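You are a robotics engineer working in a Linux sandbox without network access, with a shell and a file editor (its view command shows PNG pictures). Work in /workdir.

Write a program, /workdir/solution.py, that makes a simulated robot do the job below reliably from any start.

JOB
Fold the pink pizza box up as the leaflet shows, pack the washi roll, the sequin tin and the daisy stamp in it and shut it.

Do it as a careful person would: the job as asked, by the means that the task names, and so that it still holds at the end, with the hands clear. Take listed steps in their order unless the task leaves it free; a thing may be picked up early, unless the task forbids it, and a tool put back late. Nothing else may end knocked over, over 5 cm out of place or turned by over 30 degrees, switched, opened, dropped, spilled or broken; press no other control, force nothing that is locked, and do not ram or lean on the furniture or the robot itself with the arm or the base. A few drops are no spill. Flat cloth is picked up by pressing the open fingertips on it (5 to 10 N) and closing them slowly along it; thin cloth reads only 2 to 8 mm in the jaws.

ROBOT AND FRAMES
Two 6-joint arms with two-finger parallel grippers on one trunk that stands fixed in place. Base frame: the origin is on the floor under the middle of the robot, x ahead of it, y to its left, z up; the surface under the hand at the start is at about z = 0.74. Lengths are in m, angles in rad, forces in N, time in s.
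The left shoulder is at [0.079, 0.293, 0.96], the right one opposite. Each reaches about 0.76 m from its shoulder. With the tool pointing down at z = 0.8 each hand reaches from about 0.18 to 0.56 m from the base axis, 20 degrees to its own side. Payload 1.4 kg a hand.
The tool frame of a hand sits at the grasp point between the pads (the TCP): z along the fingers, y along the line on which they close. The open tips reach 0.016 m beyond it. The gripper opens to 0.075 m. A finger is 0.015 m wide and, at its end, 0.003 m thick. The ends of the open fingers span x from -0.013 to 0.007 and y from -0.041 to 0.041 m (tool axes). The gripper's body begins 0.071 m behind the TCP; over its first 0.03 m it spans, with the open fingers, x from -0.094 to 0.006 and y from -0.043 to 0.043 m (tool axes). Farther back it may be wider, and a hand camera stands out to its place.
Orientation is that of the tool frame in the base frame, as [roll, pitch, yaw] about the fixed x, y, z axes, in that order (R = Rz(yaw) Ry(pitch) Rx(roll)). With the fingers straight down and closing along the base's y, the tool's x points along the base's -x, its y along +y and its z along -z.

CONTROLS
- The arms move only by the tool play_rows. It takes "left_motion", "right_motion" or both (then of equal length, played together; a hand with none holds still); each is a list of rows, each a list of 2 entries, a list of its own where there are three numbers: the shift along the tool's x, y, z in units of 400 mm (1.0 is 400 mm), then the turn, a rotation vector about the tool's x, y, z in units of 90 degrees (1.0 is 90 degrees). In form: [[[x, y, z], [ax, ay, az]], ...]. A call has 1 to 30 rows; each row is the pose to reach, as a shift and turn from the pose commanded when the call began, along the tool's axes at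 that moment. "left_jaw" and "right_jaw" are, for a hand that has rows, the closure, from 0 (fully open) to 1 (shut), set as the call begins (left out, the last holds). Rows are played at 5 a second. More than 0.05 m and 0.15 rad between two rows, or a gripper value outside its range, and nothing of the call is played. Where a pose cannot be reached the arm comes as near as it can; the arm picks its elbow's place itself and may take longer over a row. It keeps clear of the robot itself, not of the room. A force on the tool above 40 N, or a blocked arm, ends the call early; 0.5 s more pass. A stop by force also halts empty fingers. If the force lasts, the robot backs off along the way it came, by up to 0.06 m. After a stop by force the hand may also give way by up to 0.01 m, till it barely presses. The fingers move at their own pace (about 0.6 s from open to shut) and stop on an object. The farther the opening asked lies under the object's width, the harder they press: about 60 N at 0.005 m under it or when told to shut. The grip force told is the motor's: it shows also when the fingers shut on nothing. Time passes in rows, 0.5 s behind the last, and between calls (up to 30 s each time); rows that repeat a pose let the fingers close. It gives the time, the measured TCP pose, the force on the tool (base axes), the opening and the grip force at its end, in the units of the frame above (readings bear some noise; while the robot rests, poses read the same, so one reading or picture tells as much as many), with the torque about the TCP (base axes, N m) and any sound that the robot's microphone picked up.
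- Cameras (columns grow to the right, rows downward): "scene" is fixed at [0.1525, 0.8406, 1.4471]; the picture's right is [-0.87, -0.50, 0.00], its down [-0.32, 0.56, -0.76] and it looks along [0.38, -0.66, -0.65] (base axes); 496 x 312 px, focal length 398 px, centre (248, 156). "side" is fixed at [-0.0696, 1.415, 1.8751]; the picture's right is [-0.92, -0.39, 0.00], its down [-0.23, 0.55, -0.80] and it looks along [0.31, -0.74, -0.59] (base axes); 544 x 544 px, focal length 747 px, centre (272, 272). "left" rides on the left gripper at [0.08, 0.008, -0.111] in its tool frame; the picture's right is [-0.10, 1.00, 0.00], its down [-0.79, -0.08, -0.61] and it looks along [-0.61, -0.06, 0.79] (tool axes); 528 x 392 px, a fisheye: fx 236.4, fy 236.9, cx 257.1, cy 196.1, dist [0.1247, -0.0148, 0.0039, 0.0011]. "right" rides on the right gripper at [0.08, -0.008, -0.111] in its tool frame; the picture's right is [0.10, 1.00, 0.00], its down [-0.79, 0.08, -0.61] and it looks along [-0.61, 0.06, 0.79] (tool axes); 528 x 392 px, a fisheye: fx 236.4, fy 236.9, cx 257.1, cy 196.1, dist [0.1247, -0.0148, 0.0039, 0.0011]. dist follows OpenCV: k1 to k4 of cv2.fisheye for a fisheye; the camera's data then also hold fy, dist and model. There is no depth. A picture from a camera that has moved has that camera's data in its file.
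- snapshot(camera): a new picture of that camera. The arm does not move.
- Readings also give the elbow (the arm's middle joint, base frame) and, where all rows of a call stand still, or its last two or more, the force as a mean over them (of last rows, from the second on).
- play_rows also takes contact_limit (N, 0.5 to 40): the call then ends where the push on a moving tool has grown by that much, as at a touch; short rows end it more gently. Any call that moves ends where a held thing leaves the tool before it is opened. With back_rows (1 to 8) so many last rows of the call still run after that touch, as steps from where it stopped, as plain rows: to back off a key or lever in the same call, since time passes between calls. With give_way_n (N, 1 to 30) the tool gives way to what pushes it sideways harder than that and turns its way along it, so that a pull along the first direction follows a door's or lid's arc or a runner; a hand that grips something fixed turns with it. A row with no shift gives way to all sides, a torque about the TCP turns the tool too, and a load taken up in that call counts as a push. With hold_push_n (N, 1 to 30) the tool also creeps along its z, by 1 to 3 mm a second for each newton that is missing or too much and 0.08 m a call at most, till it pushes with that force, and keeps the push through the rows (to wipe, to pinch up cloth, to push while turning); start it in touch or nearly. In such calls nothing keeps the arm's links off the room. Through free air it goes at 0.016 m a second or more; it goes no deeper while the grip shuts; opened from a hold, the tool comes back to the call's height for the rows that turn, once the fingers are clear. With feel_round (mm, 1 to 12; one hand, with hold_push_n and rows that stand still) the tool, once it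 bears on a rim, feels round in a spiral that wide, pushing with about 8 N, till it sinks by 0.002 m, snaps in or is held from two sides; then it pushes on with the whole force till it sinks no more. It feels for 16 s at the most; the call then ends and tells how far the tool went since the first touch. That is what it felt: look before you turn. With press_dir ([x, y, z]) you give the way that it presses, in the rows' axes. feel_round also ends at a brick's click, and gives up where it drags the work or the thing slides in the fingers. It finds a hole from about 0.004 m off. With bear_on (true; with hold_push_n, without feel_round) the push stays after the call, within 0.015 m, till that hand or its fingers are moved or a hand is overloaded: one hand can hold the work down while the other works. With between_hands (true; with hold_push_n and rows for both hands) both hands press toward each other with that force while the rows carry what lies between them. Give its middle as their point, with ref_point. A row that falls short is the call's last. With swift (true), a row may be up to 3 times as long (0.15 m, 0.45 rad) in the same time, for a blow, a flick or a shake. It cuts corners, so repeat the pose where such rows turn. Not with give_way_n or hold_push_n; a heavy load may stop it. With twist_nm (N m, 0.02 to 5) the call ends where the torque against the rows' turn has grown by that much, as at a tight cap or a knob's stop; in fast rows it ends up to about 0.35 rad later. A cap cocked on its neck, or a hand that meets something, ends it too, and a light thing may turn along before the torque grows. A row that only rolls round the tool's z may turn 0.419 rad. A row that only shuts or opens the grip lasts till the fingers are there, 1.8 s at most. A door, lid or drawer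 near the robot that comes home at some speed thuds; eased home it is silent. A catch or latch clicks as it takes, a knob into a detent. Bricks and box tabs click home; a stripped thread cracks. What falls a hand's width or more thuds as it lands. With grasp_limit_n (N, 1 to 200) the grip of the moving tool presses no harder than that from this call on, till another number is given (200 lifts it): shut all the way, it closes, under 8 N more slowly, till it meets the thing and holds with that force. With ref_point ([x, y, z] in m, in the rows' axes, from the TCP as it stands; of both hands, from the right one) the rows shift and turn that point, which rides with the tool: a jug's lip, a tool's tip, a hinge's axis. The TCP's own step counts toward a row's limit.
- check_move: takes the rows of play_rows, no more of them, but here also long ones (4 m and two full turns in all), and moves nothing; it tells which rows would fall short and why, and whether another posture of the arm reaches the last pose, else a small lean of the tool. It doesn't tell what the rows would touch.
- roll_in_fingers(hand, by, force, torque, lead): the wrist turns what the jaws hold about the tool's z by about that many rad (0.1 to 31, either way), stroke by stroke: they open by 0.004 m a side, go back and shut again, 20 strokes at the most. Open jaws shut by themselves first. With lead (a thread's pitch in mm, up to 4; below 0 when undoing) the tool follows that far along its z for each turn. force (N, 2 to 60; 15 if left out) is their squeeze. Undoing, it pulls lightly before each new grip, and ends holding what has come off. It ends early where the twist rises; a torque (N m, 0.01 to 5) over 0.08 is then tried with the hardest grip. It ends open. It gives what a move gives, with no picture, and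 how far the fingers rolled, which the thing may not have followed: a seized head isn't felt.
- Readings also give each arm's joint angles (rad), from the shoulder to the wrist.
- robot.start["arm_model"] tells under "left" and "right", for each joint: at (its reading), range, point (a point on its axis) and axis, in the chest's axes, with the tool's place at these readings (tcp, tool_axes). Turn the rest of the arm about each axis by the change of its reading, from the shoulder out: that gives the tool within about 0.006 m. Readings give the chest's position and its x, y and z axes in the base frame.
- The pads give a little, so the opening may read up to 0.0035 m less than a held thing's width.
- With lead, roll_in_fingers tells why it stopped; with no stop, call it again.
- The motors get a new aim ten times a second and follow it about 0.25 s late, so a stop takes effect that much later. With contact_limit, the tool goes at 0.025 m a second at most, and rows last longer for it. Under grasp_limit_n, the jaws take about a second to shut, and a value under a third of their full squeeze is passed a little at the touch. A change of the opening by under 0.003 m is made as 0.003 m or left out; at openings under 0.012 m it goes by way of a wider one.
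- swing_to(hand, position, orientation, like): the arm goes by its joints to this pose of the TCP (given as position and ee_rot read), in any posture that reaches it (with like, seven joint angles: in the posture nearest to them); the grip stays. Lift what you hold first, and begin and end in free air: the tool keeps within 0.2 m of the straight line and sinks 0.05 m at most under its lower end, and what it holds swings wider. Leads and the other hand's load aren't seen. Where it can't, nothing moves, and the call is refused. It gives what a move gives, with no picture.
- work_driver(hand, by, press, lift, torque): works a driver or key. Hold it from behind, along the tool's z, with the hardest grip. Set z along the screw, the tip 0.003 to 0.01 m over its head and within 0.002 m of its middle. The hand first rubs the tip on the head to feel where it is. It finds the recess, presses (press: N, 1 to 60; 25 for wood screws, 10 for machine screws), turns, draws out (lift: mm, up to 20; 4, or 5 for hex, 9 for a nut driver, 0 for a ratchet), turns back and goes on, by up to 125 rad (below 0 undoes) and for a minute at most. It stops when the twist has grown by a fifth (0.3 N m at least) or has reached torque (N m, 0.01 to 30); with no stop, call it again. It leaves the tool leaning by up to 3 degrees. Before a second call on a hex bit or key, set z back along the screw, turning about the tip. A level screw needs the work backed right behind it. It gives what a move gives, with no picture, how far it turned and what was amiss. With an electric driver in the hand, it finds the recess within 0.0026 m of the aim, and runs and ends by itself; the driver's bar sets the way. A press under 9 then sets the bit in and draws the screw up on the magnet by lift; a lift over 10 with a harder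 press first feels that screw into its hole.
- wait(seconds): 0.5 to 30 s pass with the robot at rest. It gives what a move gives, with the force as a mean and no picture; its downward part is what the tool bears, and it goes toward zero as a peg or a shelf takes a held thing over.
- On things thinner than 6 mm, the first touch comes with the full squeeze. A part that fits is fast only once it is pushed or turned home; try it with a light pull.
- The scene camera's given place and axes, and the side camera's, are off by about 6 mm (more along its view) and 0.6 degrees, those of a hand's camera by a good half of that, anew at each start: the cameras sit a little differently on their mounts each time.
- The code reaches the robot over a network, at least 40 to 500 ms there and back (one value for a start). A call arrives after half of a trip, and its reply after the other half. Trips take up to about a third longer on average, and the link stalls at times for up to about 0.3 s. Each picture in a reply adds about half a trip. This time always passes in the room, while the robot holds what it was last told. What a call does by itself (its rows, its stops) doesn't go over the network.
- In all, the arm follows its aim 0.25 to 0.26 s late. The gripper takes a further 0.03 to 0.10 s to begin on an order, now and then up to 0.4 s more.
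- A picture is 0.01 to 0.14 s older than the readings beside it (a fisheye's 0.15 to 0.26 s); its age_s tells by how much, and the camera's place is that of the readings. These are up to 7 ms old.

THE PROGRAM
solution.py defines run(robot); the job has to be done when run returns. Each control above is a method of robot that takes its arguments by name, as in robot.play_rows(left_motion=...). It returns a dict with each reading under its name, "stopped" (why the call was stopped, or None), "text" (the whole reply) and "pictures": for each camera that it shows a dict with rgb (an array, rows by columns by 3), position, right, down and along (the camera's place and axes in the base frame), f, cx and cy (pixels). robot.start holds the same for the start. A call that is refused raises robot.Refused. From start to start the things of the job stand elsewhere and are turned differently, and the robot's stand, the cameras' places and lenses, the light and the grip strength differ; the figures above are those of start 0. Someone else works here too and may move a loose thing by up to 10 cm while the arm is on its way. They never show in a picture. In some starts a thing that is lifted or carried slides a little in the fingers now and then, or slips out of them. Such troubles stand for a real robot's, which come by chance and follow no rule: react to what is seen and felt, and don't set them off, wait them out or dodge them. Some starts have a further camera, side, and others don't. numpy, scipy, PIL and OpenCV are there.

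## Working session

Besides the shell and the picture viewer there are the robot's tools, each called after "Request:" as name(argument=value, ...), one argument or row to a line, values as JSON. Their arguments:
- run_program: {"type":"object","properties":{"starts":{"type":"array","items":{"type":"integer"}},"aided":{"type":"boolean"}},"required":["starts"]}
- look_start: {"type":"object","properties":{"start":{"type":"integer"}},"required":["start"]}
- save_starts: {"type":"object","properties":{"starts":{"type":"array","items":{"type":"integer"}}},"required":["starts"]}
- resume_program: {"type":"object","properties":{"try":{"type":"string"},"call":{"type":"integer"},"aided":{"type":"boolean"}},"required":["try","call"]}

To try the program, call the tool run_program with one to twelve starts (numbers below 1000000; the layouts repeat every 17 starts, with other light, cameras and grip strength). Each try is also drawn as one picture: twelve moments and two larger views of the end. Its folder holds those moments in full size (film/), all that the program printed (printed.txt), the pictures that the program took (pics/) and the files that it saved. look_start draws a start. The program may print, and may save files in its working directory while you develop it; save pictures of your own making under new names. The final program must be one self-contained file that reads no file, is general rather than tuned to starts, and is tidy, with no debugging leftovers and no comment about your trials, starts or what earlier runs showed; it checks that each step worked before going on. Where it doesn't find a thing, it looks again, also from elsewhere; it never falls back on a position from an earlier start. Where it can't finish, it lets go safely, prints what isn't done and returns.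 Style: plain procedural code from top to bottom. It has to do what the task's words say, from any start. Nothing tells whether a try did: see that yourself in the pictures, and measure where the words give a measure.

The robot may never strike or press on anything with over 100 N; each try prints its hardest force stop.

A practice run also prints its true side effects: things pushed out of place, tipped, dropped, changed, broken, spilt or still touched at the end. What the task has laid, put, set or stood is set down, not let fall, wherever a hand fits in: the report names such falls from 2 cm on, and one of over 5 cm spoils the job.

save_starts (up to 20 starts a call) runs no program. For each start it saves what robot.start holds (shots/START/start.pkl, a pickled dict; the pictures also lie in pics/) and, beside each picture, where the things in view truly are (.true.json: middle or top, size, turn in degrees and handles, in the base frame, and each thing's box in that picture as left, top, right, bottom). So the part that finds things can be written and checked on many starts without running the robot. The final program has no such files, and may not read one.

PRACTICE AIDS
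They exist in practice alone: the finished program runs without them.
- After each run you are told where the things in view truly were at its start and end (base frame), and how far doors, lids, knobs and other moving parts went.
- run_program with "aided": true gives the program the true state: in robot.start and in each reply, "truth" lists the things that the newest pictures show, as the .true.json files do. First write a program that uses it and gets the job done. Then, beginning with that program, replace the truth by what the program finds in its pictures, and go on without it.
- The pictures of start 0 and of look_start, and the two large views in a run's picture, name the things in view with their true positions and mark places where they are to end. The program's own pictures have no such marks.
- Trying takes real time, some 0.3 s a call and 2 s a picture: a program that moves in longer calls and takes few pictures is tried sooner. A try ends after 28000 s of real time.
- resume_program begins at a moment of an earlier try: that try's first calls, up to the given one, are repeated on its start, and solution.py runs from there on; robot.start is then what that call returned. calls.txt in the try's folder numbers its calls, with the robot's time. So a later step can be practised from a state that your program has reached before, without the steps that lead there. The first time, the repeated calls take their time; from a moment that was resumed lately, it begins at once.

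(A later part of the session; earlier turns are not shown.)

Request:
run_program(
  starts=[1,9,14,6,7,8],
  aided=true,
)

```text
start 1: the program ran to its end; ended at 1204 s after 480 calls; force stops 0; side effects: none; picture: runs/087_start1/film.png
truly, at the start (base frame, m): pink pizza box middle [0.448, 0.274, 0.741], turned -7.0 degrees; washi roll middle [0.357, -0.138, 0.752], turned -96.0 degrees; pink pizza box inside top [0.449, 0.276, 0.743], turned -7.0 degrees; sequin tin middle [0.427, -0.169, 0.752], turned -84.0 degrees; daisy stamp middle [0.5, -0.157, 0.753], turned -104.0 degrees; pink pizza box left front ear middle [0.337, 0.192, 0.741], turned to -0.0 degrees (shut 90.0, open 0.0); goods tray middle [0.428, -0.157, 0.746], turned -96.0 degrees; pink pizza box left side middle [0.348, 0.286, 0.741], turned to -0.0 degrees (shut 90.0, open 0.0); pink pizza box wall top middle [0.434, 0.154, 0.741], turned to -0.0 degrees (shut 90.0, open 0.0); pink pizza box front wall middle [0.437, 0.182, 0.741], turned to -0.0 degrees (shut 90.0, open 0.0); pink pizza box inner wall middle [0.431, 0.128, 0.741], turned to 0.0 degrees (shut 90.0, open 0.0); pink pizza box left back ear middle [0.36, 0.378, 0.741], turned to 0.0 degrees (shut 90.0, open 0.0); pink pizza box right front ear middle [0.537, 0.168, 0.741], turned to -0.0 degrees (shut 90.0, open 0.0); pink pizza box back wall middle [0.46, 0.367, 0.741], turned to -0.0 degrees (shut 90.0, open 0.0); pink pizza box right side middle [0.548, 0.262, 0.741], turned to -0.0 degrees (shut 90.0, open 0.0); pink pizza box left lid wing middle [0.381, 0.468, 0.741], turned to 0.0 degrees (shut 90.0, open 0.0)
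truly, at the end (base frame, m): pink pizza box middle [0.416, 0.172, 0.741], turned 8.0 degrees; washi roll middle [0.408, 0.207, 0.751], turned -26.0 degrees; sequin tin middle [0.39, 0.161, 0.751], turned 11.0 degrees; daisy stamp middle [0.445, 0.164, 0.752], turned 173.0 degrees; pink pizza box left back ear middle [0.357, 0.23, 0.766], turned to 89.4 degrees (shut 90.0, open 0.0); pink pizza box back wall middle [0.406, 0.242, 0.766], turned to 87.3 degrees (shut 90.0, open 0.0); pink pizza box wall top middle [0.425, 0.107, 0.79], turned to 87.0 degrees (shut 90.0, open 0.0); pink pizza box front wall middle [0.425, 0.104, 0.766], turned to 89.4 degrees (shut 90.0, open 0.0); pink pizza box inner wall middle [0.424, 0.111, 0.766], turned to 92.1 degrees (shut 90.0, open 0.0); pink pizza box lid flap middle [0.424, 0.115, 0.77], turned to 86.9 degrees (shut 90.0, open 0.0); pink pizza box right back ear middle [0.456, 0.245, 0.766], turned to 89.4 degrees (shut 90.0, open 0.0); goods tray middle [0.429, -0.155, 0.746], turned -96.0 degrees; pink pizza box left side middle [0.339, 0.161, 0.766], turned to 89.3 degrees (shut 90.0, open 0.0); pink pizza box left lid wing middle [0.344, 0.166, 0.771], turned to 89.6 degrees (shut 90.0, open 0.0); pink pizza box lid middle [0.415, 0.179, 0.789], turned to 92.7 degrees (shut 90.0, open 0.0); pink pizza box right lid wing middle [0.486, 0.187, 0.771], turned to 89.3 degrees (shut 90.0, open 0.0)
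truly, parts that move: pink pizza box left front ear turns from 90 (shut) to 0 (open) degrees: -0 at the start, -12.3 to 147.2 on the way, 89.6 at the end; pink pizza box left side turns from 90 (shut) to 0 (open) degrees: -0 at the start, -0 to 142.2 on the way, 89.3 at the end; pink pizza box wall top turns from 90 (shut) to 0 (open) degrees: -0 at the start, -0.3 to 97.9 on the way, 87 at the end; pink pizza box front wall turns from 90 (shut) to 0 (open) degrees: -0 at the start, -0.4 to 91.2 on the way, 89.4 at the end; pink pizza box inner wall turns from 90 (shut) to 0 (open) degrees: 0 at the start, 0 to 107.5 on the way, 92.1 at the end; pink pizza box left back ear turns from 90 (shut) to 0 (open) degrees: 0 at the start, -12.6 to 148.3 on the way, 89.4 at the end; pink pizza box right front ear turns from 90 (shut) to 0 (open) degrees: -0 at the start, -11.8 to 148 on the way, 89.6 at the end; pink pizza box back wall turns from 90 (shut) to 0 (open) degrees: -0 at the start, -1 to 90.5 on the way, 87.3 at the end
all steps done | retries: 1

start 9: the program ran to its end; ended at 820 s after 334 calls; force stops 1, the hardest at 40 N; side effects: none; picture: runs/087_start9/film.png
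truly, at the start (base frame, m): pink pizza box middle [0.398, 0.118, 0.741], turned -132.0 degrees; washi roll middle [0.24, -0.28, 0.752], turned -53.0 degrees; pink pizza box inside top [0.4, 0.117, 0.743], turned -132.0 degrees; sequin tin middle [0.312, -0.256, 0.752], turned -41.0 degrees; daisy stamp middle [0.358, -0.197, 0.753], turned -61.0 degrees; pink pizza box right front ear middle [0.261, 0.106, 0.741], turned to -0.0 degrees (shut 90.0, open 0.0); pink pizza box right side middle [0.331, 0.043, 0.741], turned to -0.0 degrees (shut 90.0, open 0.0); goods tray middle [0.305, -0.247, 0.746], turned -53.0 degrees; pink pizza box front wall middle [0.329, 0.18, 0.741], turned to -0.0 degrees (shut 90.0, open 0.0); pink pizza box right back ear middle [0.401, -0.019, 0.741], turned to 0.0 degrees (shut 90.0, open 0.0); pink pizza box wall top middle [0.308, 0.198, 0.741], turned to -0.0 degrees (shut 90.0, open 0.0); pink pizza box inner wall middle [0.288, 0.216, 0.741], turned to 0.0 degrees (shut 90.0, open 0.0); pink pizza box back wall middle [0.468, 0.056, 0.741], turned to -0.0 degrees (shut 90.0, open 0.0); pink pizza box right lid wing middle [0.476, -0.072, 0.741], turned to 0.0 degrees (shut 90.0, open 0.0); pink pizza box left front ear middle [0.395, 0.256, 0.741], turned to -0.0 degrees (shut 90.0, open 0.0); pink pizza box left side middle [0.466, 0.193, 0.741], turned to -0.0 degrees (shut 90.0, open 0.0)
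truly, at the end (base frame, m): pink pizza box middle [0.381, 0.158, 0.741], turned 37.0 degrees; washi roll middle [0.24, -0.28, 0.752], turned -53.0 degrees; pink pizza box inside top [0.38, 0.16, 0.743], turned 37.0 degrees; sequin tin middle [0.312, -0.256, 0.752], turned -41.0 degrees; daisy stamp middle [0.358, -0.197, 0.753], turned -61.0 degrees; pink pizza box lid flap middle [0.225, 0.365, 0.786], turned to 0.6 degrees (shut 90.0, open 0.0); pink pizza box right lid wing middle [0.344, 0.357, 0.768], turned to -0.1 degrees (shut 90.0, open 0.0); goods tray middle [0.305, -0.247, 0.746], turned -53.0 degrees; pink pizza box lid middle [0.274, 0.3, 0.768], turned to -2.1 degrees (shut 90.0, open 0.0); pink pizza box left lid wing middle [0.2, 0.248, 0.769], turned to 0.6 degrees (shut 90.0, open 0.0); pink pizza box right back ear middle [0.38, 0.242, 0.766], turned to 85.9 degrees (shut 90.0, open 0.0); pink pizza box back wall middle [0.325, 0.232, 0.748], turned to 14.7 degrees (shut 90.0, open 0.0); pink pizza box left back ear middle [0.301, 0.182, 0.766], turned to 86.5 degrees (shut 90.0, open 0.0); pink pizza box right side middle [0.442, 0.204, 0.766], turned to 89.4 degrees (shut 90.0, open 0.0); pink pizza box left side middle [0.32, 0.112, 0.766], turned to 88.7 degrees (shut 90.0, open 0.0); pink pizza box wall top middle [0.421, 0.106, 0.79], turned to 80.1 degrees (shut 90.0, open 0.0)
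truly, parts that move: pink pizza box right front ear turns from 90 (shut) to 0 (open) degrees: -0 at the start, -13.5 to 148.4 on the way, 89.6 at the end; pink pizza box right side turns from 90 (shut) to 0 (open) degrees: -0 at the start, -0.1 to 142.8 on the way, 89.4 at the end; pink pizza box front wall turns from 90 (shut) to 0 (open) degrees: -0 at the start, -0.4 to 90.9 on the way, 89.5 at the end; pink pizza box right back ear turns from 90 (shut) to 0 (open) degrees: 0 at the start, -13.8 to 146.5 on the way, 85.9 at the end; pink pizza box wall top turns from 90 (shut) to 0 (open) degrees: -0 at the start, -0.3 to 97.7 on the way, 80.1 at the end; pink pizza box inner wall turns from 90 (shut) to 0 (open) degrees: 0 at the start, 0 to 108.4 on the way, 98.9 at the end; pink pizza box back wall turns from 90 (shut) to 0 (open) degrees: -0 at the start, -0.9 to 52.1 on the way, 14.7 at the end; pink pizza box right lid wing turns from 90 (shut) to 0 (open) degrees: 0 at the start, -0.1 to 12.7 on the way, -0.1 at the end
FAILED roll the inner wall over | retries: 3

start 14: the program ran to its end; ended at 1274 s after 472 calls; force stops 0; side effects: none; picture: runs/087_start14/film.png
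truly, at the start (base frame, m): pink pizza box middle [0.46, 0.279, 0.741], turned -160.0 degrees; washi roll middle [0.593, -0.082, 0.752], turned 99.0 degrees; pink pizza box inside top [0.461, 0.277, 0.743], turned -160.0 degrees; sequin tin middle [0.518, -0.07, 0.752], turned 111.0 degrees; daisy stamp middle [0.45, -0.101, 0.753], turned 91.0 degrees; pink pizza box right back ear middle [0.398, 0.157, 0.741], turned to 0.0 degrees (shut 90.0, open 0.0); pink pizza box right side middle [0.366, 0.244, 0.741], turned to -0.0 degrees (shut 90.0, open 0.0); goods tray middle [0.52, -0.082, 0.746], turned 99.0 degrees; pink pizza box right lid wing middle [0.439, 0.075, 0.741], turned to 0.0 degrees (shut 90.0, open 0.0); pink pizza box right front ear middle [0.333, 0.333, 0.741], turned to -0.0 degrees (shut 90.0, open 0.0); pink pizza box back wall middle [0.492, 0.191, 0.741], turned to -0.0 degrees (shut 90.0, open 0.0); pink pizza box lid flap middle [0.551, 0.03, 0.741], turned to 0.0 degrees (shut 90.0, open 0.0); pink pizza box lid middle [0.522, 0.108, 0.741], turned to 0.0 degrees (shut 90.0, open 0.0); pink pizza box front wall middle [0.428, 0.366, 0.741], turned to -0.0 degrees (shut 90.0, open 0.0); pink pizza box wall top middle [0.419, 0.392, 0.741], turned to -0.0 degrees (shut 90.0, open 0.0); pink pizza box inner wall middle [0.41, 0.417, 0.741], turned to 0.0 degrees (shut 90.0, open 0.0)
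truly, at the end (base frame, m): pink pizza box middle [0.419, 0.169, 0.741], turned 8.0 degrees; washi roll middle [0.41, 0.205, 0.751], turned 174.0 degrees; pink pizza box inside top [0.419, 0.17, 0.743], turned 8.0 degrees; sequin tin middle [0.395, 0.154, 0.751], turned -161.0 degrees; pink pizza box left back ear middle [0.36, 0.227, 0.766], turned to 89.4 degrees (shut 90.0, open 0.0); pink pizza box left front ear middle [0.382, 0.097, 0.766], turned to 89.6 degrees (shut 90.0, open 0.0); pink pizza box back wall middle [0.409, 0.238, 0.766], turned to 87.3 degrees (shut 90.0, open 0.0); pink pizza box wall top middle [0.429, 0.103, 0.79], turned to 87.1 degrees (shut 90.0, open 0.0); pink pizza box front wall middle [0.429, 0.1, 0.766], turned to 89.4 degrees (shut 90.0, open 0.0); pink pizza box lid flap middle [0.427, 0.112, 0.772], turned to 87.5 degrees (shut 90.0, open 0.0); pink pizza box inner wall middle [0.428, 0.107, 0.766], turned to 92.0 degrees (shut 90.0, open 0.0); pink pizza box right back ear middle [0.459, 0.241, 0.766], turned to 89.4 degrees (shut 90.0, open 0.0); pink pizza box lid middle [0.418, 0.176, 0.79], turned to 92.0 degrees (shut 90.0, open 0.0); pink pizza box left side middle [0.343, 0.157, 0.766], turned to 89.2 degrees (shut 90.0, open 0.0); pink pizza box left lid wing middle [0.347, 0.162, 0.772], turned to 89.5 degrees (shut 90.0, open 0.0); pink pizza box right front ear middle [0.476, 0.111, 0.766], turned to 89.6 degrees (shut 90.0, open 0.0)
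truly, parts that move: pink pizza box right back ear turns from 90 (shut) to 0 (open) degrees: 0 at the start, -12.9 to 146.8 on the way, 89.4 at the end; pink pizza box right side turns from 90 (shut) to 0 (open) degrees: -0 at the start, -0 to 142.3 on the way, 89.2 at the end; pink pizza box right lid wing turns from 90 (shut) to 0 (open) degrees: 0 at the start, 0 to 151.6 on the way, 89 at the end; pink pizza box right front ear turns from 90 (shut) to 0 (open) degrees: -0 at the start, -12.6 to 147.8 on the way, 89.6 at the end; pink pizza box back wall turns from 90 (shut) to 0 (open) degrees: -0 at the start, -1.6 to 90.5 on the way, 87.3 at the end; pink pizza box lid flap turns from 90 (shut) to 0 (open) degrees: 0 at the start, -6.3 to 111.3 on the way, 87.5 at the end; pink pizza box lid turns from 90 (shut) to 0 (open) degrees: 0 at the start, -0.6 to 92 on the way, 92 at the end; pink pizza box front wall turns from 90 (shut) to 0 (open) degrees: -0 at the start, -0.7 to 91 on the way, 89.4 at the end
all steps done | retries: 0

start 6: the program ran to its end; ended at 1349 s after 450 calls; force stops 0; side effects: none; picture: runs/087_start6/film.png
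truly, at the start (base frame, m): pink pizza box middle [0.466, 0.123, 0.741], turned -88.0 degrees; washi roll middle [0.392, -0.301, 0.752], turned -34.0 degrees; pink pizza box inside top [0.467, 0.123, 0.743], turned -88.0 degrees; sequin tin middle [0.453, -0.255, 0.752], turned -22.0 degrees; daisy stamp middle [0.477, -0.185, 0.753], turned -42.0 degrees; pink pizza box inner wall middle [0.318, 0.117, 0.741], turned to 0.0 degrees (shut 90.0, open 0.0); pink pizza box wall top middle [0.345, 0.118, 0.741], turned to -0.0 degrees (shut 90.0, open 0.0); pink pizza box front wall middle [0.373, 0.119, 0.741], turned to -0.0 degrees (shut 90.0, open 0.0); pink pizza box right front ear middle [0.375, 0.019, 0.741], turned to -0.0 degrees (shut 90.0, open 0.0); pink pizza box left front ear middle [0.367, 0.22, 0.741], turned to -0.0 degrees (shut 90.0, open 0.0); pink pizza box right side middle [0.47, 0.023, 0.741], turned to -0.0 degrees (shut 90.0, open 0.0); pink pizza box left side middle [0.462, 0.224, 0.741], turned to -0.0 degrees (shut 90.0, open 0.0); pink pizza box back wall middle [0.559, 0.127, 0.741], turned to -0.0 degrees (shut 90.0, open 0.0); pink pizza box right back ear middle [0.563, 0.027, 0.741], turned to 0.0 degrees (shut 90.0, open 0.0); goods tray middle [0.443, -0.249, 0.746], turned -34.0 degrees; pink pizza box left back ear middle [0.554, 0.228, 0.741], turned to 0.0 degrees (shut 90.0, open 0.0)
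truly, at the end (base frame, m): pink pizza box middle [0.418, 0.172, 0.741], turned 9.0 degrees; pink pizza box inside top [0.418, 0.174, 0.743], turned 9.0 degrees; sequin tin middle [0.387, 0.17, 0.751], turned 86.0 degrees; daisy stamp middle [0.445, 0.167, 0.752], turned -5.0 degrees; pink pizza box left back ear middle [0.359, 0.23, 0.766], turned to 89.6 degrees (shut 90.0, open 0.0); pink pizza box left front ear middle [0.381, 0.1, 0.766], turned to 89.6 degrees (shut 90.0, open 0.0); pink pizza box back wall middle [0.407, 0.24, 0.766], turned to 89.8 degrees (shut 90.0, open 0.0); pink pizza box wall top middle [0.428, 0.107, 0.79], turned to 86.2 degrees (shut 90.0, open 0.0); pink pizza box front wall middle [0.428, 0.103, 0.766], turned to 89.4 degrees (shut 90.0, open 0.0); pink pizza box inner wall middle [0.427, 0.11, 0.766], turned to 93.0 degrees (shut 90.0, open 0.0); pink pizza box right back ear middle [0.457, 0.245, 0.766], turned to 89.6 degrees (shut 90.0, open 0.0); pink pizza box lid flap middle [0.427, 0.114, 0.767], turned to 88.8 degrees (shut 90.0, open 0.0); pink pizza box left side middle [0.342, 0.16, 0.766], turned to 89.3 degrees (shut 90.0, open 0.0); pink pizza box left lid wing middle [0.346, 0.164, 0.77], turned to 88.6 degrees (shut 90.0, open 0.0); pink pizza box lid middle [0.417, 0.177, 0.788], turned to 91.3 degrees (shut 90.0, open 0.0); pink pizza box right front ear middle [0.475, 0.114, 0.766], turned to 89.6 degrees (shut 90.0, open 0.0)
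truly, parts that move: pink pizza box inner wall turns from 90 (shut) to 0 (open) degrees: 0 at the start, 0 to 108.9 on the way, 93 at the end; pink pizza box wall top turns from 90 (shut) to 0 (open) degrees: -0 at the start, -0.3 to 97.5 on the way, 86.2 at the end; pink pizza box front wall turns from 90 (shut) to 0 (open) degrees: -0 at the start, -0.1 to 91 on the way, 89.4 at the end; pink pizza box right front ear turns from 90 (shut) to 0 (open) degrees: -0 at the start, -12.2 to 148.2 on the way, 89.6 at the end; pink pizza box left front ear turns from 90 (shut) to 0 (open) degrees: -0 at the start, -13 to 148 on the way, 89.6 at the end; pink pizza box right side turns from 90 (shut) to 0 (open) degrees: -0 at the start, -0 to 142.2 on the way, 89.3 at the end; pink pizza box left side turns from 90 (shut) to 0 (open) degrees: -0 at the start, -0 to 142.5 on the way, 89.3 at the end; pink pizza box back wall turns from 90 (shut) to 0 (open) degrees: -0 at the start, -1 to 90.5 on the way, 89.8 at the end
all steps done | retries: 0

start 7: the program ran to its end; ended at 1062 s after 375 calls; force stops 1, the hardest at 40 N; side effects: none; picture: runs/087_start7/film.png
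truly, at the start (base frame, m): pink pizza box middle [0.383, 0.184, 0.741], turned -71.0 degrees; washi roll middle [0.404, -0.13, 0.752], turned 86.0 degrees; pink pizza box inside top [0.384, 0.185, 0.743], turned -71.0 degrees; sequin tin middle [0.334, -0.101, 0.752], turned 98.0 degrees; daisy stamp middle [0.26, -0.116, 0.753], turned 78.0 degrees; pink pizza box inner wall middle [0.243, 0.136, 0.741], turned to 0.0 degrees (shut 90.0, open 0.0); pink pizza box wall top middle [0.269, 0.144, 0.741], turned to -0.0 degrees (shut 90.0, open 0.0); pink pizza box front wall middle [0.294, 0.153, 0.741], turned to -0.0 degrees (shut 90.0, open 0.0); goods tray middle [0.333, -0.113, 0.746], turned 86.0 degrees; pink pizza box right front ear middle [0.326, 0.058, 0.741], turned to -0.0 degrees (shut 90.0, open 0.0); pink pizza box left front ear middle [0.26, 0.248, 0.741], turned to -0.0 degrees (shut 90.0, open 0.0); pink pizza box right side middle [0.416, 0.089, 0.741], turned to -0.0 degrees (shut 90.0, open 0.0); pink pizza box left side middle [0.349, 0.279, 0.741], turned to -0.0 degrees (shut 90.0, open 0.0); pink pizza box back wall middle [0.471, 0.215, 0.741], turned to -0.0 degrees (shut 90.0, open 0.0); pink pizza box right back ear middle [0.503, 0.12, 0.741], turned to 0.0 degrees (shut 90.0, open 0.0); pink pizza box left back ear middle [0.437, 0.309, 0.741], turned to 0.0 degrees (shut 90.0, open 0.0)
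truly, at the end (base frame, m): pink pizza box middle [0.429, 0.231, 0.741], turned 64.0 degrees; washi roll middle [0.404, -0.13, 0.752], turned 86.0 degrees; pink pizza box inside top [0.427, 0.232, 0.743], turned 64.0 degrees; sequin tin middle [0.334, -0.101, 0.752], turned 98.0 degrees; daisy stamp middle [0.26, -0.116, 0.753], turned 78.0 degrees; pink pizza box right lid wing middle [0.322, 0.384, 0.807], turned to 0.4 degrees (shut 90.0, open 0.0); pink pizza box lid flap middle [0.221, 0.333, 0.851], turned to -1.1 degrees (shut 90.0, open 0.0); pink pizza box lid middle [0.284, 0.303, 0.805], turned to -1.2 degrees (shut 90.0, open 0.0); pink pizza box right back ear middle [0.391, 0.305, 0.766], turned to 87.5 degrees (shut 90.0, open 0.0); pink pizza box left lid wing middle [0.259, 0.235, 0.821], turned to 90.5 degrees (shut 90.0, open 0.0); goods tray middle [0.333, -0.113, 0.746], turned 86.0 degrees; pink pizza box back wall middle [0.349, 0.27, 0.755], turned to 35.1 degrees (shut 90.0, open 0.0); pink pizza box right side middle [0.463, 0.3, 0.766], turned to 89.1 degrees (shut 90.0, open 0.0); pink pizza box left back ear middle [0.347, 0.217, 0.765], turned to 87.6 degrees (shut 90.0, open 0.0); pink pizza box right front ear middle [0.509, 0.244, 0.766], turned to 89.6 degrees (shut 90.0, open 0.0); pink pizza box wall top middle [0.488, 0.202, 0.79], turned to 87.5 degrees (shut 90.0, open 0.0)
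truly, parts that move: pink pizza box inner wall turns from 90 (shut) to 0 (open) degrees: 0 at the start, 0 to 109 on the way, 91.6 at the end; pink pizza box wall top turns from 90 (shut) to 0 (open) degrees: -0 at the start, -0.3 to 98.2 on the way, 87.5 at the end; pink pizza box front wall turns from 90 (shut) to 0 (open) degrees: -0 at the start, -0.7 to 91.1 on the way, 89.4 at the end; pink pizza box right front ear turns from 90 (shut) to 0 (open) degrees: -0 at the start, -12.3 to 148 on the way, 89.6 at the end; pink pizza box left front ear turns from 90 (shut) to 0 (open) degrees: -0 at the start, -11.6 to 148.5 on the way, 89.6 at the end; pink pizza box right side turns from 90 (shut) to 0 (open) degrees: -0 at the start, -0 to 142.2 on the way, 89.1 at the end; pink pizza box left side turns from 90 (shut) to 0 (open) degrees: -0 at the start, -0 to 141.9 on the way, 91.5 at the end; pink pizza box back wall turns from 90 (shut) to 0 (open) degrees: -0 at the start, -1.3 to 83.1 on the way, 35.1 at the end
FAILED fold the right wing in | retries: 3

start 8: the program ran to its end; ended at 1257 s after 447 calls; force stops 0; side effects: none; picture: runs/087_start8/film.png
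truly, at the start (base frame, m): pink pizza box middle [0.38, 0.124, 0.741], turned -89.0 degrees; washi roll middle [0.336, -0.255, 0.752], turned -18.0 degrees; pink pizza box inside top [0.382, 0.124, 0.743], turned -89.0 degrees; sequin tin middle [0.381, -0.194, 0.752], turned -6.0 degrees; daisy stamp middle [0.384, -0.119, 0.753], turned -26.0 degrees; goods tray middle [0.37, -0.19, 0.746], turned -18.0 degrees; pink pizza box right front ear middle [0.288, 0.021, 0.741], turned to -0.0 degrees (shut 90.0, open 0.0); pink pizza box wall top middle [0.26, 0.121, 0.741], turned to -0.0 degrees (shut 90.0, open 0.0); pink pizza box front wall middle [0.287, 0.122, 0.741], turned to -0.0 degrees (shut 90.0, open 0.0); pink pizza box inner wall middle [0.233, 0.121, 0.741], turned to 0.0 degrees (shut 90.0, open 0.0); pink pizza box right side middle [0.383, 0.023, 0.741], turned to -0.0 degrees (shut 90.0, open 0.0); pink pizza box left front ear middle [0.283, 0.222, 0.741], turned to -0.0 degrees (shut 90.0, open 0.0); pink pizza box left side middle [0.378, 0.224, 0.741], turned to -0.0 degrees (shut 90.0, open 0.0); pink pizza box right back ear middle [0.475, 0.025, 0.741], turned to 0.0 degrees (shut 90.0, open 0.0); pink pizza box back wall middle [0.474, 0.126, 0.741], turned to -0.0 degrees (shut 90.0, open 0.0); pink pizza box left back ear middle [0.471, 0.226, 0.741], turned to 0.0 degrees (shut 90.0, open 0.0)
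truly, at the end (base frame, m): pink pizza box middle [0.423, 0.174, 0.741], turned 9.0 degrees; washi roll middle [0.412, 0.215, 0.751], turned 58.0 degrees; sequin tin middle [0.395, 0.166, 0.751], turned 92.0 degrees; daisy stamp middle [0.46, 0.167, 0.752], turned -5.0 degrees; pink pizza box left back ear middle [0.363, 0.231, 0.766], turned to 89.6 degrees (shut 90.0, open 0.0); pink pizza box left front ear middle [0.387, 0.101, 0.766], turned to 89.6 degrees (shut 90.0, open 0.0); pink pizza box back wall middle [0.412, 0.242, 0.766], turned to 89.8 degrees (shut 90.0, open 0.0); pink pizza box wall top middle [0.434, 0.109, 0.79], turned to 87.2 degrees (shut 90.0, open 0.0); pink pizza box front wall middle [0.435, 0.106, 0.766], turned to 89.4 degrees (shut 90.0, open 0.0); pink pizza box inner wall middle [0.433, 0.113, 0.766], turned to 91.9 degrees (shut 90.0, open 0.0); pink pizza box lid flap middle [0.433, 0.116, 0.768], turned to 89.0 degrees (shut 90.0, open 0.0); goods tray middle [0.373, -0.193, 0.746], turned -18.0 degrees; pink pizza box left side middle [0.347, 0.161, 0.766], turned to 89.3 degrees (shut 90.0, open 0.0); pink pizza box left lid wing middle [0.352, 0.165, 0.77], turned to 89.4 degrees (shut 90.0, open 0.0); pink pizza box lid middle [0.422, 0.179, 0.788], turned to 91.2 degrees (shut 90.0, open 0.0); pink pizza box right front ear middle [0.481, 0.117, 0.766], turned to 89.6 degrees (shut 90.0, open 0.0)
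truly, parts that move: pink pizza box right front ear turns from 90 (shut) to 0 (open) degrees: -0 at the start, -12.6 to 148.4 on the way, 89.6 at the end; pink pizza box wall top turns from 90 (shut) to 0 (open) degrees: -0 at the start, -0.3 to 97 on the way, 87.2 at the end; pink pizza box front wall turns from 90 (shut) to 0 (open) degrees: -0 at the start, -1.4 to 91.6 on the way, 89.4 at the end; pink pizza box inner wall turns from 90 (shut) to 0 (open) degrees: 0 at the start, 0 to 110.5 on the way, 91.9 at the end; pink pizza box right side turns from 90 (shut) to 0 (open) degrees: -0 at the start, -0 to 142.3 on the way, 89.3 at the end; pink pizza box left front ear turns from 90 (shut) to 0 (open) degrees: -0 at the start, -11.3 to 148.5 on the way, 89.6 at the end; pink pizza box left side turns from 90 (shut) to 0 (open) degrees: -0 at the start, -0 to 141.7 on the way, 89.3 at the end; pink pizza box right back ear turns from 90 (shut) to 0 (open) degrees: 0 at the start, -12.8 to 146.2 on the way, 89.6 at the end
all steps done | retries: 0
```

```bash
cd /workdir && for s in 9 7 1; do echo == $s; grep -v "stops so far" runs/087_start$s/trace.txt | cut -c1-330; done
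```

```text
== 9
[5 5s] #0 find the box:  box 398,118,-132 est+0-5+0
      fits s95s90l87r92
[25 59s] #1 learn how the arms sit:  box 398,118,-132 est+1-3+0
      fits r81 r90 r90 r84 l91 l91 l83 l88
[81 184s] #2 fold the left side up: Ls=84 Rs=1 Lfe=-1 Lbe=-1 box 351,225,-92 est+1-3+0
      fits l91r83s85s92 l93r83s85s85 l96r83s83s87 l80r72
[122 294s] #3 fold the right side up: Ls=84 Rs=84 Lfe=-1 Rfe=-1 Lbe=-1 Rbe=-1 box 349,215,-90 est+1-4+0
      fits r70 l85r38 l81r74
[151 368s] #4 fold the left front ear in: Ls=83 Rs=84 Lfe=87 Rfe=-1 Rbe=-1 box 410,376,-154 est+1-2+0
      fits l61r62 l56r71
[169 419s] #5 fold the right front ear in: Ls=83 Rs=85 Lfe=87 Rfe=87 Rbe=-1 box 411,378,-154 est+1-2+0
      fits l65r67
[199 499s] #6 fold the left back ear in: Ls=85 Rs=85 Lfe=87 Rfe=87 Lbe=87 box 370,332,-10 est+1-3-0
      fits l68r77 l78r81
[217 550s] #7 fold the right back ear in: Ls=85 Rs=85 Lfe=87 Rfe=87 Lbe=87 Rbe=86 box 368,334,-10 est+2-3+1
      fits l74r83
[238 609s] #8 fold the front wall up: Ls=85 Rs=85 Lfe=88 Rfe=88 Lbe=87 Rbe=86 fw=50 top=1 box 368,334,-10 est+2-3+1
      fits l79r43
Tried to roll the inner wall over, but a move ended early (stopped in row 2 (right hand): the force on the tool passed its limit at 40 N (the readings are from after the stop); the commanded pose is now the measured one).
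Tried to roll the inner wall over, but a move ended early (stopped in row 30 (right hand): the arm was blocked; the commanded pose is now the measured one).
Tried to roll the inner wall over, but a move ended early (left hand out of reach, approached as far as the arm can: row 15 (row 15: the arm would meet the other arm; short by 0.008 m and 0.07 rad)).
[324 806s] #9 roll the inner wall over: Ls=89 Rs=89 Lbe=86 Rbe=86 top=80 bw=15 lid=-2 box 381,158,37 est+19+18+46
      fits l79r57 s75s26l35r35 s60s18l67r22
== 7
[5 4s] #0 find the box:  box 383,184,-71 est+2-5+0
      fits s90s92l93r73
[25 64s] #1 learn how the arms sit:  box 383,184,-71 est-2-2+0
      fits r84 r88 r83 r82 l92 l84 l90 l86
[59 159s] #2 fold the left side up: Ls=84 Rs=1 Lfe=-1 Lbe=-1 box 339,204,-87 est-2-2+1
      fits l93r83s82s83 l78r71
[100 278s] #3 fold the right side up: Ls=84 Rs=83 Lfe=-1 Rfe=-1 Lbe=-1 Rbe=-1 box 350,215,-90 est-2-2+0
      fits r67 l83r36 l79r68
[129 359s] #4 fold the left front ear in: Ls=84 Rs=83 Lfe=87 Rfe=-1 Rbe=-1 box 414,375,-155 est-1+0+1
      fits l75r65 l65r71
[147 414s] #5 fold the right front ear in: Ls=84 Rs=85 Lfe=87 Rfe=87 Rbe=-1 box 415,376,-154 est-2-1+0
      fits l63r68
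[177 501s] #6 fold the left back ear in: Ls=85 Rs=85 Lfe=87 Rfe=87 Lbe=86 box 372,329,-11 est-1-1+0
      fits l69r38 l71r71
[195 558s] #7 fold the right back ear in: Ls=85 Rs=85 Lfe=87 Rfe=87 Lbe=86 Rbe=86 box 371,330,-11 est-1-1+1
      fits l71r65
[216 621s] #8 fold the front wall up: Ls=85 Rs=85 Lfe=88 Rfe=88 Lbe=86 Rbe=86 fw=51 box 371,330,-11 est-0+1+1
      fits l78r50
   [246] ['heard: click, click']
[264 750s] #9 roll the inner wall over: Ls=89 Rs=89 Lbe=86 Rbe=86 top=89 box 340,190,2 est+1-1+1
      fits l82r63 l87r78 l84r77
[281 803s] #10 fold the back wall up: Ls=89 Rs=89 Lfe=90 Rfe=90 Lbe=88 Rbe=88 fw=90 top=90 in=90 bw=40 flap=1 box 473,172,30 est+1-1+1
      fits l69 l76
[300 864s] #11 fold the left wing in: Ls=89 Rs=89 Lfe=90 Rfe=90 Lbe=87 Rbe=88 fw=90 top=90 in=91 bw=41 flap=-1 box 452,187,31 tilt 10 est+3+1+1
      fits l65r08 l82r36
Tried to fold the right wing in, but the card wasn't between the fingers.
Tried to fold the right wing in, but the card wasn't between the fingers.
Tried to fold the right wing in, but a move ended early (stopped in row 22 (right hand): the force on the tool passed its limit at 40 N (the readings are from after the stop); the commanded pose is now the measured one).
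[365 1046s] #12 fold the right wing in: Rs=89 Rfe=90 Lbe=88 Rbe=88 top=88 bw=35 lid=-1 Lw=90 flap=-1 box 429,231,64 est-15-27-3
      fits l40r03l40r04! l51r04s54s10 s78s50l89r54 l10r19l19r16! l63r06s39s01l57r01s42s01 s52s38l67r23s51s39l70r31
== 1
[5 4s] #0 find the box:  box 448,274,-7 est+6-5-0
      fits s90s97l90r91
[25 57s] #1 learn how the arms sit:  box 448,274,-7 est+5-5-0
      fits r84 r84 r85 r83 l82 l87 l91 l86
[92 199s] #2 fold the left side up: Ls=84 Rs=1 Lfe=-1 Lbe=-1 box 344,218,-87 est+3-3-0
      fits l85r91s92s95 l81r84s92s85 l93r85s80s86 l96r81s81s88 l88r71
[133 308s] #3 fold the right side up: Ls=84 Rs=83 Lfe=-1 Rfe=-1 Lbe=-1 Rbe=-1 box 344,213,-91 est+3-4-0
      fits r71 l89r38 l90r69
[162 383s] #4 fold the left front ear in: Ls=85 Rs=83 Lfe=87 Rfe=-1 Lbe=-1 Rbe=-1 box 404,378,-153 est+4-3-0
      fits l76r69 l76r67
[180 433s] #5 fold the right front ear in: Ls=85 Rs=85 Lfe=87 Rfe=87 Rbe=-1 box 405,380,-153 est+5-3-0
      fits l78r69
[210 512s] #6 fold the left back ear in: Ls=85 Rs=84 Lfe=87 Rfe=87 Lbe=87 box 365,333,-10 est+5-3-0
      fits l82r83 l72r79
[228 564s] #7 fold the right back ear in: Ls=85 Rs=85 Lfe=87 Rfe=87 Lbe=87 Rbe=84 box 362,335,-8 est+5-3-1
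      fits l75r81
[249 621s] #8 fold the front wall up: Ls=85 Rs=85 Lfe=87 Rfe=88 Lbe=87 Rbe=84 fw=48 box 363,335,-8 est+3-3-1
      fits l76r54
   [279] ["right hand out of reach, approached as far as the arm can: row 1 (row 1: the arm would meet the robot's body; short by 0.015 m and 0.035 rad)"]
Tried to roll the inner wall over, but a move ended early (right hand out of reach, approached as far as the arm can: row 1 (row 1: the arm would meet the robot's body; short by 0.015 m and 0.035 rad)).
   [297] ['heard: click, click']
[305 752s] #9 roll the inner wall over: Ls=89 Rs=89 Lbe=87 Rbe=84 top=90 box 333,195,3 est+5-2-0
      fits l79r79 s91s89l83r75 l87r81
[322 800s] #10 fold the back wall up: Ls=89 Rs=89 Lbe=88 Rbe=85 fw=90 top=90 in=91 bw=41 flap=1 box 461,176,31 est+3-1+0
      fits l82 l76
[341 856s] #11 fold the left wing in: Ls=89 Rs=89 Lfe=90 Lbe=88 Rbe=85 fw=90 top=89 in=91 bw=42 flap=-1 box 456,194,33 tilt 8 est+3-4-0
      fits l72r19 l75r29
[359 908s] #12 fold the right wing in: Ls=89 Rs=89 Lfe=90 Lbe=88 Rbe=85 fw=90 top=89 in=91 bw=39 Rw=90 box 397,180,62 est+4-4-1
      fits l90r60 l93r45
[377 955s] #13 fold the flap in: Ls=89 Rs=89 Lfe=90 Lbe=88 Rbe=84 fw=90 top=89 in=91 bw=35 Lw=90 flap=65 box 425,186,8 est+6-6-0
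      fits l87r29 l82r46
[404 1015s] #14 pack the washi roll: Lfe=90 Lbe=88 Rbe=84 fw=89 top=88 bw=34 Lw=90 Rw=89 flap=65 box 343,155,12 est+3-4-0 wa(-3,36,11 e+5-2) se(15,-334,12 e+0-6) da(90,-337,13 e+5-6)
      fits l85r81 l87r75
[424 1062s] #15 pack the sequin tin: Lfe=90 Lbe=88 Rbe=84 fw=89 top=88 bw=34 Lw=90 Rw=89 flap=65 box 344,157,12 est+2-4-0 wa(-3,35,11 e+5-5) se(-27,-8,11 e+4-3) da(89,-339,13 e+4-6)
      fits l79r60
[444 1108s] #16 pack the daisy stamp: Lfe=90 Lbe=88 Rbe=84 fw=89 top=88 bw=34 Lw=90 Rw=89 flap=65 box 344,157,12 est+4-4-0 wa(-3,35,11 e+5-4) se(-27,-8,11 e+5-3) da(29,-12,12 e+5-6)
      fits l80r77
[480 1204s] #17 shut the lid: Ls=89 Lbe=89 Rbe=89 fw=89 top=87 in=92 bw=87 lid=93 Lw=90 Rw=89 flap=87 box 416,172,8 est+5-4-1 wa(-3,36,11) se(-27,-7,11) da(28,-12,12)
      fits l81r53 l79r95
```

```bash
cd /workdir && cat dev/tr.py; python3 dev/tr.py 087_start9 250 285 fw,top,in,bw | cut -c1-260; python3 dev/tr.py 087_start1 265 281 fw,top,in,bw | cut -c1-260
```

```text
import sys,glob,pickle; sys.path.insert(0,'/workdir/dev')
from harness import *
# tr.py RUN first last [keys] : per-call trace
d=glob.glob(f'/workdir/runs/{sys.argv[1]}*')[0]
L=pickle.load(open(d+'/log.pkl','rb'));a,b=int(sys.argv[2]),int(sys.argv[3]);keys=sys.argv[4].split(',') if len(sys.argv)>4 else None
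truth=[];last=None
for e in L:
    r=e['r'];truth=r.get('truth',truth)
    if 'left_position' in r: last=r
    if not a<=e['n']<=b: continue
    rig=SimpleNamespace(**e['rig']);rig.reply=last or rig.reply
    rig.robot=SimpleNamespace(truth=truth,n=e['n'],t=r.get('time',0))
    st=[s for s in e['stack'] if s[0] not in('do_step','<lambda>','play','follow','<listcomp>')]
    tag=f"{st[0][1]}:"+'>'.join(s[0] for s in st[1:3])+(' '+e['kw']['camera'] if e['name']=='snapshot' else '')
    hands=[h for h in HANDS if h+'_motion' in e['kw']]
    for h in hands:
        if rig.reply[h+'_gripper_force']>5 and rig.reply[h+'_finger_gap']>0.0005: tag+=' gap%.1f'%(rig.reply[h+'_finger_gap']*1e3)
    if r.get('stopped'): tag+=' STOP '+r['stopped'][:60]
    if 'refused' in e: tag+=' REFUSED '+e['refused'][:200]
    tell(rig,tag,hands,keys)
[250 644s] 194:roll_over>hold_down in=1 bw=-0 box 337,180,3 est+1-3-0 |l at 3,105,15.7 err -2.6,0.7,-2.3 F [ 0 -1  2]
[251 645s] 194:roll_over>hold_down in=1 bw=-0 box 337,180,3 est+1-3-0 |l at 3,105,4.6 err -2.7,0.5,1.6 F [1 1 5]
[252 647s] 194:roll_over>hold_down in=1 bw=-0 box 337,180,3 est+1-3-0 |l at 3,104,4.9 err -3.3,0.1,2.0 F [ 3  2 21]
[253 651s] 194:roll_over>travel fw=50 top=1 in=1 bw=-0 box 337,180,3 est+1-3-0 |r at -4,-180,53.9 err -3.7,-1.6,-2.3 F [1 1 2]
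[254 653s] 194:roll_over>go fw=52 top=1 in=1 bw=-0 box 337,180,3 est+1-3-0 |r at -2,-150,55.5 err -1.6,-1.4,-0.6 F [-3 -3  2]
[255 655s] 194:roll_over fw=89 top=3 in=2 bw=2 box 337,180,3 tilt 2 est+1-3-0 |r at -1,-94,79.1 err -1.3,-1.9,-1.1 F [-3 -5  1]
[256 658s] 194:roll_over fw=91 top=25 in=12 bw=-0 box 337,180,3 est+1-3-0 |r at -1,-75,71.7 err -1.2,-2.7,-5.9 F [-3 -8  3]
[257 660s] 194:roll_over fw=91 top=59 in=12 bw=-0 box 337,180,3 est+1-3-0 |r at -1,-61,58.4 err -1.2,-4.2,-7.3 F [-2 -7  4]
[258 663s] 194:roll_over fw=91 top=83 in=13 bw=-0 box 337,180,3 est+1-3-0 |r at -1,-59,47.6 err -0.7,-6.9,-8.6 F [-3 -3  5]
[259 665s] 194:roll_over fw=89 top=98 in=22 bw=-0 box 337,180,3 est+1-3-0 |r at -1,-64,38.5 err -1.0,-12.4,-6.3 F [-2 -3  5]
[260 668s] 194:roll_over fw=89 top=97 in=62 bw=-0 box 337,180,3 est+1-3-0 |r at -2,-72,18.0 err -1.7,-12.4,-7.0 F [-3 -4  4]
[261 670s] 194:roll_over>go fw=88 top=93 in=49 bw=1 box 337,180,3 tilt 1 est+1-3-0 |r at -2,-58,26.3 err -2.0,-2.4,-1.7 F [-4 -8  0]
[262 672s] 194:roll_over>lift_off fw=88 top=93 in=49 bw=1 box 337,180,3 tilt 1 est+1-3-0 |l at 3,105,4.4 err -2.9,0.3,1.4 F [1 2 9]
[263 674s] 194:roll_over>lift_off fw=88 top=93 in=49 bw=1 box 337,180,3 tilt 1 est+1-3-0 |l at 5,101,90.3 err -1.3,-3.2,0.3 F [ 0  0 -2]
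[264 676s] 194:roll_over>travel fw=88 top=93 in=49 bw=1 box 337,180,3 tilt 1 est+1-3-0 |l at 30,163,151.2 err 0.4,1.6,1.2 F [ 0  0 -2]
[265 681s] 194:roll_over>set_jaw gap10.5 fw=90 top=71 in=104 bw=2 box 338,197,4 tilt 2 est-0-20-1 |r at 1,-50,30.9 err 0.7,5.7,2.9 F [1 2 1]
[266 683s] 194:roll_over>set_jaw gap9.5 fw=90 top=70 in=108 bw=1 box 337,196,3 tilt 1 est+1-19-0 |r at -0,-52,28.8 err -0.3,4.1,0.8 F [-3 -5  1]
[267 684s] 194:roll_over>bear gap9.8 fw=90 top=70 in=108 bw=-0 box 337,196,3 est+1-19-0 |r at 0,-51,26.0 err 0.1,4.7,-2.0 F [ 1  1 14]
[268 686s] 194:roll_over>bear gap9.8 fw=90 top=70 in=108 bw=-0 box 337,196,3 est+1-19-0 |r at 0,-51,25.1 err 0.2,4.4,-2.9 F [ 1  0 16]
[269 686s] 194:roll_over>bear gap10.1 fw=90 top=70 in=108 bw=-0 box 337,196,3 est+1-19-0 |r at -0,-51,19.2 err -0.0,4.5,-8.8 F [-1  0 19]
[270 688s] 194:roll_over>bear gap9.5 STOP stopped in row 2 (right hand): the force on the tool passed  fw=90 top=81 in=100 bw=0 box 335,191,2 est+3-14+1 |r at -1,-53,11.8 err -0.8,2.3,-16.2 F [-1 -1  3]
[271 689s] 31:set_jaw fw=90 top=81 in=100 bw=0 box 335,191,2 est+3-14+1 |l at 31,164,153.6 err -1.0,0.8,1.3 F [ 0  0 -2]
[272 690s] 34:go fw=90 top=81 in=100 bw=0 box 335,191,2 est+3-14+1 |l at 27,164,193.2 err -1.9,1.1,1.0 F [-1  0 -3]
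[273 692s] 31:set_jaw fw=90 top=80 in=99 bw=0 box 335,194,2 est+3-17+1 |r at -6,-62,6.3 err -1.4,-5.5,0.1 F [-3 -8  2]
[274 694s] 34:go fw=90 top=80 in=99 bw=-0 box 334,193,2 est+4-16+1 |r at -19,-63,36.0 err -1.9,-6.7,-8.0 F [ 4  4 -2]
[275 695s] 37:go fw=90 top=80 in=99 bw=-0 box 334,193,2 est+4-16+1 |l at 32,194,221.2 err 2.2,1.4,-0.9 F [-4 -1 -2]
[276 697s] 39:travel fw=90 top=80 in=99 bw=-0 box 334,193,2 est+4-16+1 |l at -26,277,189.3 err -1.0,2.7,-0.7 F [0 0 2]
[277 698s] 40:reorder fw=90 top=80 in=99 bw=-0 box 334,193,2 est+4-16+1
[278 699s] 37:go fw=90 top=80 in=99 bw=-0 box 330,177,2 est+8+0+1 |r at -18,-87,73.8 err 0.5,-1.4,-0.2 F [2 5 0]
[279 704s] 39:travel top=80 bw=-0 box 330,177,2 est+8+0+1 |r at -61,-455,189.7 err -1.3,-0.0,-0.3 F [1 0 2]
[280 705s] 40:reorder top=80 bw=-0 box 330,177,2 est+8+0+1
[281 707s] 105:travel top=80 bw=-0 box 330,177,2 est+8+0+1 |l at -27,274,210.5 err -2.8,0.4,0.5 F [ 0 -1 -2] |r at -57,-374,210.3 err -1.6,0.9,0.3 F [-4 -2 -2]
[282 0s] 106:take scene top=80 bw=-0 box 330,177,2 est+8+0+1
[283 0s] 106:take side top=80 bw=-0 box 330,177,2 est+8+0+1
[284 0s] 106:take left top=80 bw=-0 box 330,177,2 est+8+0+1
[285 0s] 106:take right top=80 bw=-0 box 330,177,2 est+8+0+1
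[265 712s] 194:roll_over>go fw=51 top=1 in=1 bw=-0 box 337,176,3 est+2+4+0 |r at -1,-150,53.5 err -1.1,-1.4,-2.6 F [-3 -2  0]
[266 714s] 194:roll_over fw=88 top=2 in=2 bw=2 box 337,176,3 tilt 2 est+2+4+0 |r at -1,-94,78.0 err -0.7,-2.2,-2.2 F [-4 -4  1]
[267 717s] 194:roll_over fw=91 top=22 in=12 bw=0 box 337,176,3 tilt 1 est+2+4+0 |r at -1,-76,71.6 err -0.9,-4.3,-6.0 F [-3 -8  3]
[268 719s] 194:roll_over fw=91 top=61 in=12 bw=-0 box 337,176,3 est+2+4+0 |r at -1,-63,56.3 err -0.7,-5.5,-9.4 F [-1 -6  4]
[269 722s] 194:roll_over fw=91 top=74 in=20 bw=-0 box 337,176,3 est+2+4+0 |r at -0,-61,49.2 err -0.5,-8.5,-7.0 F [-3 -3  7]
[270 724s] 194:roll_over fw=90 top=98 in=25 bw=-0 box 337,176,3 est+2+4+0 |r at -1,-65,38.1 err -0.9,-13.8,-6.7 F [-3 -3  6]
[271 727s] 194:roll_over fw=90 top=98 in=59 bw=-0 box 337,176,3 est+2+4+0 |r at -1,-71,17.9 err -1.1,-11.5,-7.2 F [-2 -3  4]
[272 729s] 194:roll_over>go fw=88 top=94 in=49 bw=-0 box 337,176,3 est+2+4+0 |r at -2,-59,25.4 err -1.6,-3.0,-2.6 F [-1 -1  2]
[273 731s] 194:roll_over>lift_off fw=88 top=94 in=48 bw=-0 box 337,176,3 est+2+4+0 |l at 3,102,4.6 err -3.3,-1.9,1.6 F [ 2  2 11]
[274 734s] 194:roll_over>lift_off fw=88 top=94 in=48 bw=-0 box 337,176,3 est+2+4+0 |l at 5,102,90.1 err -1.2,-1.9,0.1 F [-1  1 -2]
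[275 736s] 194:roll_over>travel fw=88 top=94 in=48 bw=-0 box 337,176,3 est+2+4+0 |l at 28,159,149.4 err -2.6,-0.0,-0.6 F [-1 -1 -2]
[276 742s] 194:roll_over>set_jaw gap8.5 fw=90 top=71 in=109 bw=-1 box 339,194,3 est-0-14+0 |r at 1,-51,28.9 err 0.6,4.5,0.9 F [-2 -2  1]
[277 743s] 194:roll_over>set_jaw gap9.0 fw=90 top=71 in=109 bw=-1 box 339,194,3 est-0-14+0 |r at 0,-51,28.7 err 0.4,4.5,0.7 F [ 1 -1  2]
[278 745s] 194:roll_over>bear gap9.2 fw=90 top=72 in=108 bw=-0 box 338,193,3 est+1-13+0 |r at 1,-50,27.8 err 0.6,5.1,-0.2 F [ 0  1 15]
[279 747s] 194:roll_over>bear gap9.5 fw=90 top=80 in=100 bw=-0 box 338,193,3 est+1-13+0 |r at 0,-50,24.3 err 0.2,5.1,-3.7 F [ 0  1 16]
[280 749s] 194:roll_over>bear gap9.4 fw=90 top=80 in=100 bw=-0 box 338,193,3 est+1-13+0 |r at -0,-52,21.5 err -0.4,3.9,-6.5 F [-2 -2  1]
[281 751s] 194:roll_over>set_jaw fw=90 top=80 in=99 bw=0 box 338,193,3 est+1-13+0 |r at -1,-54,21.5 err -1.0,2.0,-6.5 F [-1 -1  0]
```

```bash
cd /workdir && python3 dev/tr.py 087_start7 295 325 bw,Lw,Rw,lid | cut -c1-260
```

```text
[295 854s] 257:fold_on_lid>let_go gap2.0 lid=0 Lw=91 box 455,187,30 tilt 11 est+4+3+2 |l at -75,129,153.3 err -3.3,-2.2,-1.0 F [ 2 -4 -1]
[296 856s] 257:fold_on_lid>let_go lid=0 Lw=91 box 454,187,31 tilt 10 est+5+3+1 |l at -72,131,154.2 err -0.5,0.1,-0.1 F [ 3 -1  1]
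[297 858s] 257:fold_on_lid>let_go lid=0 Lw=91 box 453,187,31 tilt 10 est+6+3+1 |l at -72,136,193.0 err -0.4,1.7,-1.2 F [-1 -1 -1]
[298 864s] 257:fold_on_lid>look_at_lid bw=41 box 453,187,31 tilt 10 est+6+3+1 |l at 16,214,258.8 err -1.1,0.8,-1.2 F [-5  1 -3]
[299 0s] 257:fold_on_lid>look_at_lid left bw=41 box 452,187,31 tilt 10 est+7+3+1
[300 0s] 257:fold_on_lid>look_at_lid right bw=41 box 452,187,31 tilt 10 est+7+3+1
[301 870s] 263:fold_on_lid>travel bw=41 box 452,187,32 tilt 10 est+3+1+0 |l at 23,213,260.0 err 2.0,0.7,-0.0 F [-1  0 -1]
[302 873s] 263:fold_on_lid>bend gap9.0 bw=40 Rw=0 box 400,177,60 tilt 1 est+55+11-28 |r at -11,-37,45.4 err 6.5,2.1,16.2 F [-5 -2  2]
[303 875s] 263:fold_on_lid>look_at_lid bw=40 Rw=0 box 409,187,61 tilt 2 est-7-9+0 |l at 158,134,260.0 err 2.2,-0.3,-0.0 F [-1  1 -1]
[304 0s] 263:fold_on_lid>look_at_lid left bw=40 Rw=0 box 409,187,61 tilt 2 est-7-9+0
[305 0s] 263:fold_on_lid>look_at_lid right bw=40 Rw=0 box 409,187,61 tilt 2 est-7-9+0
[306 0s] 263:fold_on_lid>look_at_lid scene bw=40 Rw=0 box 409,187,61 tilt 2 est-7-9+0
[307 0s] 263:fold_on_lid>look_at_lid side bw=40 Rw=0 box 409,188,61 tilt 2 est-7-10+0
[308 894s] 263:fold_on_lid>pinch lid=0 Rw=0 box 408,188,61 tilt 2 est+8-9-0 |l at 123,216,99.1 err -2.1,0.7,-1.1 F [ 0 -1  1]
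[309 897s] 263:fold_on_lid>pinch lid=0 Rw=0 box 408,188,61 tilt 2 est+8-9-0 |l at 99,189,82.8 err -2.7,0.8,0.3 F [ 4  2 -3]
[310 899s] 263:fold_on_lid>pinch lid=0 Rw=0 box 408,188,61 tilt 2 est+8-9-0 |l at 99,188,82.6 err -3.0,0.2,0.1 F [ 3  0 -3]
[311 901s] 31:set_jaw lid=0 Rw=0 box 408,188,61 tilt 2 est+8-9-0 |l at 97,189,82.5 err -1.5,0.1,-0.0 F [ 3  1 -2]
[312 903s] 34:go lid=0 Rw=0 box 408,188,61 tilt 2 est+8-9-0 |l at 123,216,99.7 err 0.4,0.3,-0.6 F [-3 -1  2]
[313 905s] 31:set_jaw lid=-0 Rw=0 box 407,189,61 est+9-10-0 |r at -0,-52,59.4 err 4.7,-0.9,16.4 F [-1  1  1]
[314 906s] 34:go lid=-0 Rw=0 box 407,189,61 est+9-10-0 |r at -28,-51,72.4 err -3.7,1.0,-5.4 F [10 -2  1]
[315 908s] 37:go bw=37 Rw=0 box 407,189,61 est+9-10-0 |l at 154,231,122.4 err 2.6,0.5,-2.8 F [-5  0  1]
[316 912s] 39:travel bw=37 Rw=0 box 407,189,61 est+9-10-0 |l at 180,235,188.1 err 0.7,0.1,-1.9 F [0 1 2]
[317 913s] 40:reorder bw=37 Rw=0 box 407,189,61 est+9-10-0
[318 914s] 37:go bw=37 Rw=0 box 407,189,61 est+9-10-0 |r at -51,-70,111.7 err -0.5,-3.1,3.9 F [ 5 -1  0]
[319 919s] 39:travel bw=37 lid=-0 Lw=91 Rw=0 box 407,189,61 est+9-10-0 |r at -455,-125,187.7 err 1.0,-0.5,-2.3 F [1 1 2]
[320 920s] 40:reorder bw=37 lid=-0 Lw=91 Rw=0 box 407,189,61 est+9-10-0
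[321 923s] 105:travel bw=37 lid=-0 Lw=91 Rw=0 box 407,189,61 est+9-10-0 |l at 179,235,211.1 err 0.0,0.6,1.1 F [ 1 -1 -2] |r at -389,-84,207.8 err -2.6,0.6,-2.2 F [-3  2 -2]
[322 0s] 106:take scene bw=37 lid=-0 Lw=91 Rw=0 box 407,189,61 est+9-10-0
[323 0s] 106:take side bw=37 lid=-0 Lw=91 Rw=0 box 407,189,61 est+9-10-0
[324 0s] 106:take left bw=37 lid=-0 Lw=91 Rw=0 box 407,189,61 est+9-10-0
[325 0s] 106:take right bw=37 lid=-0 Lw=91 Rw=0 box 407,189,61 est+9-10-0
```

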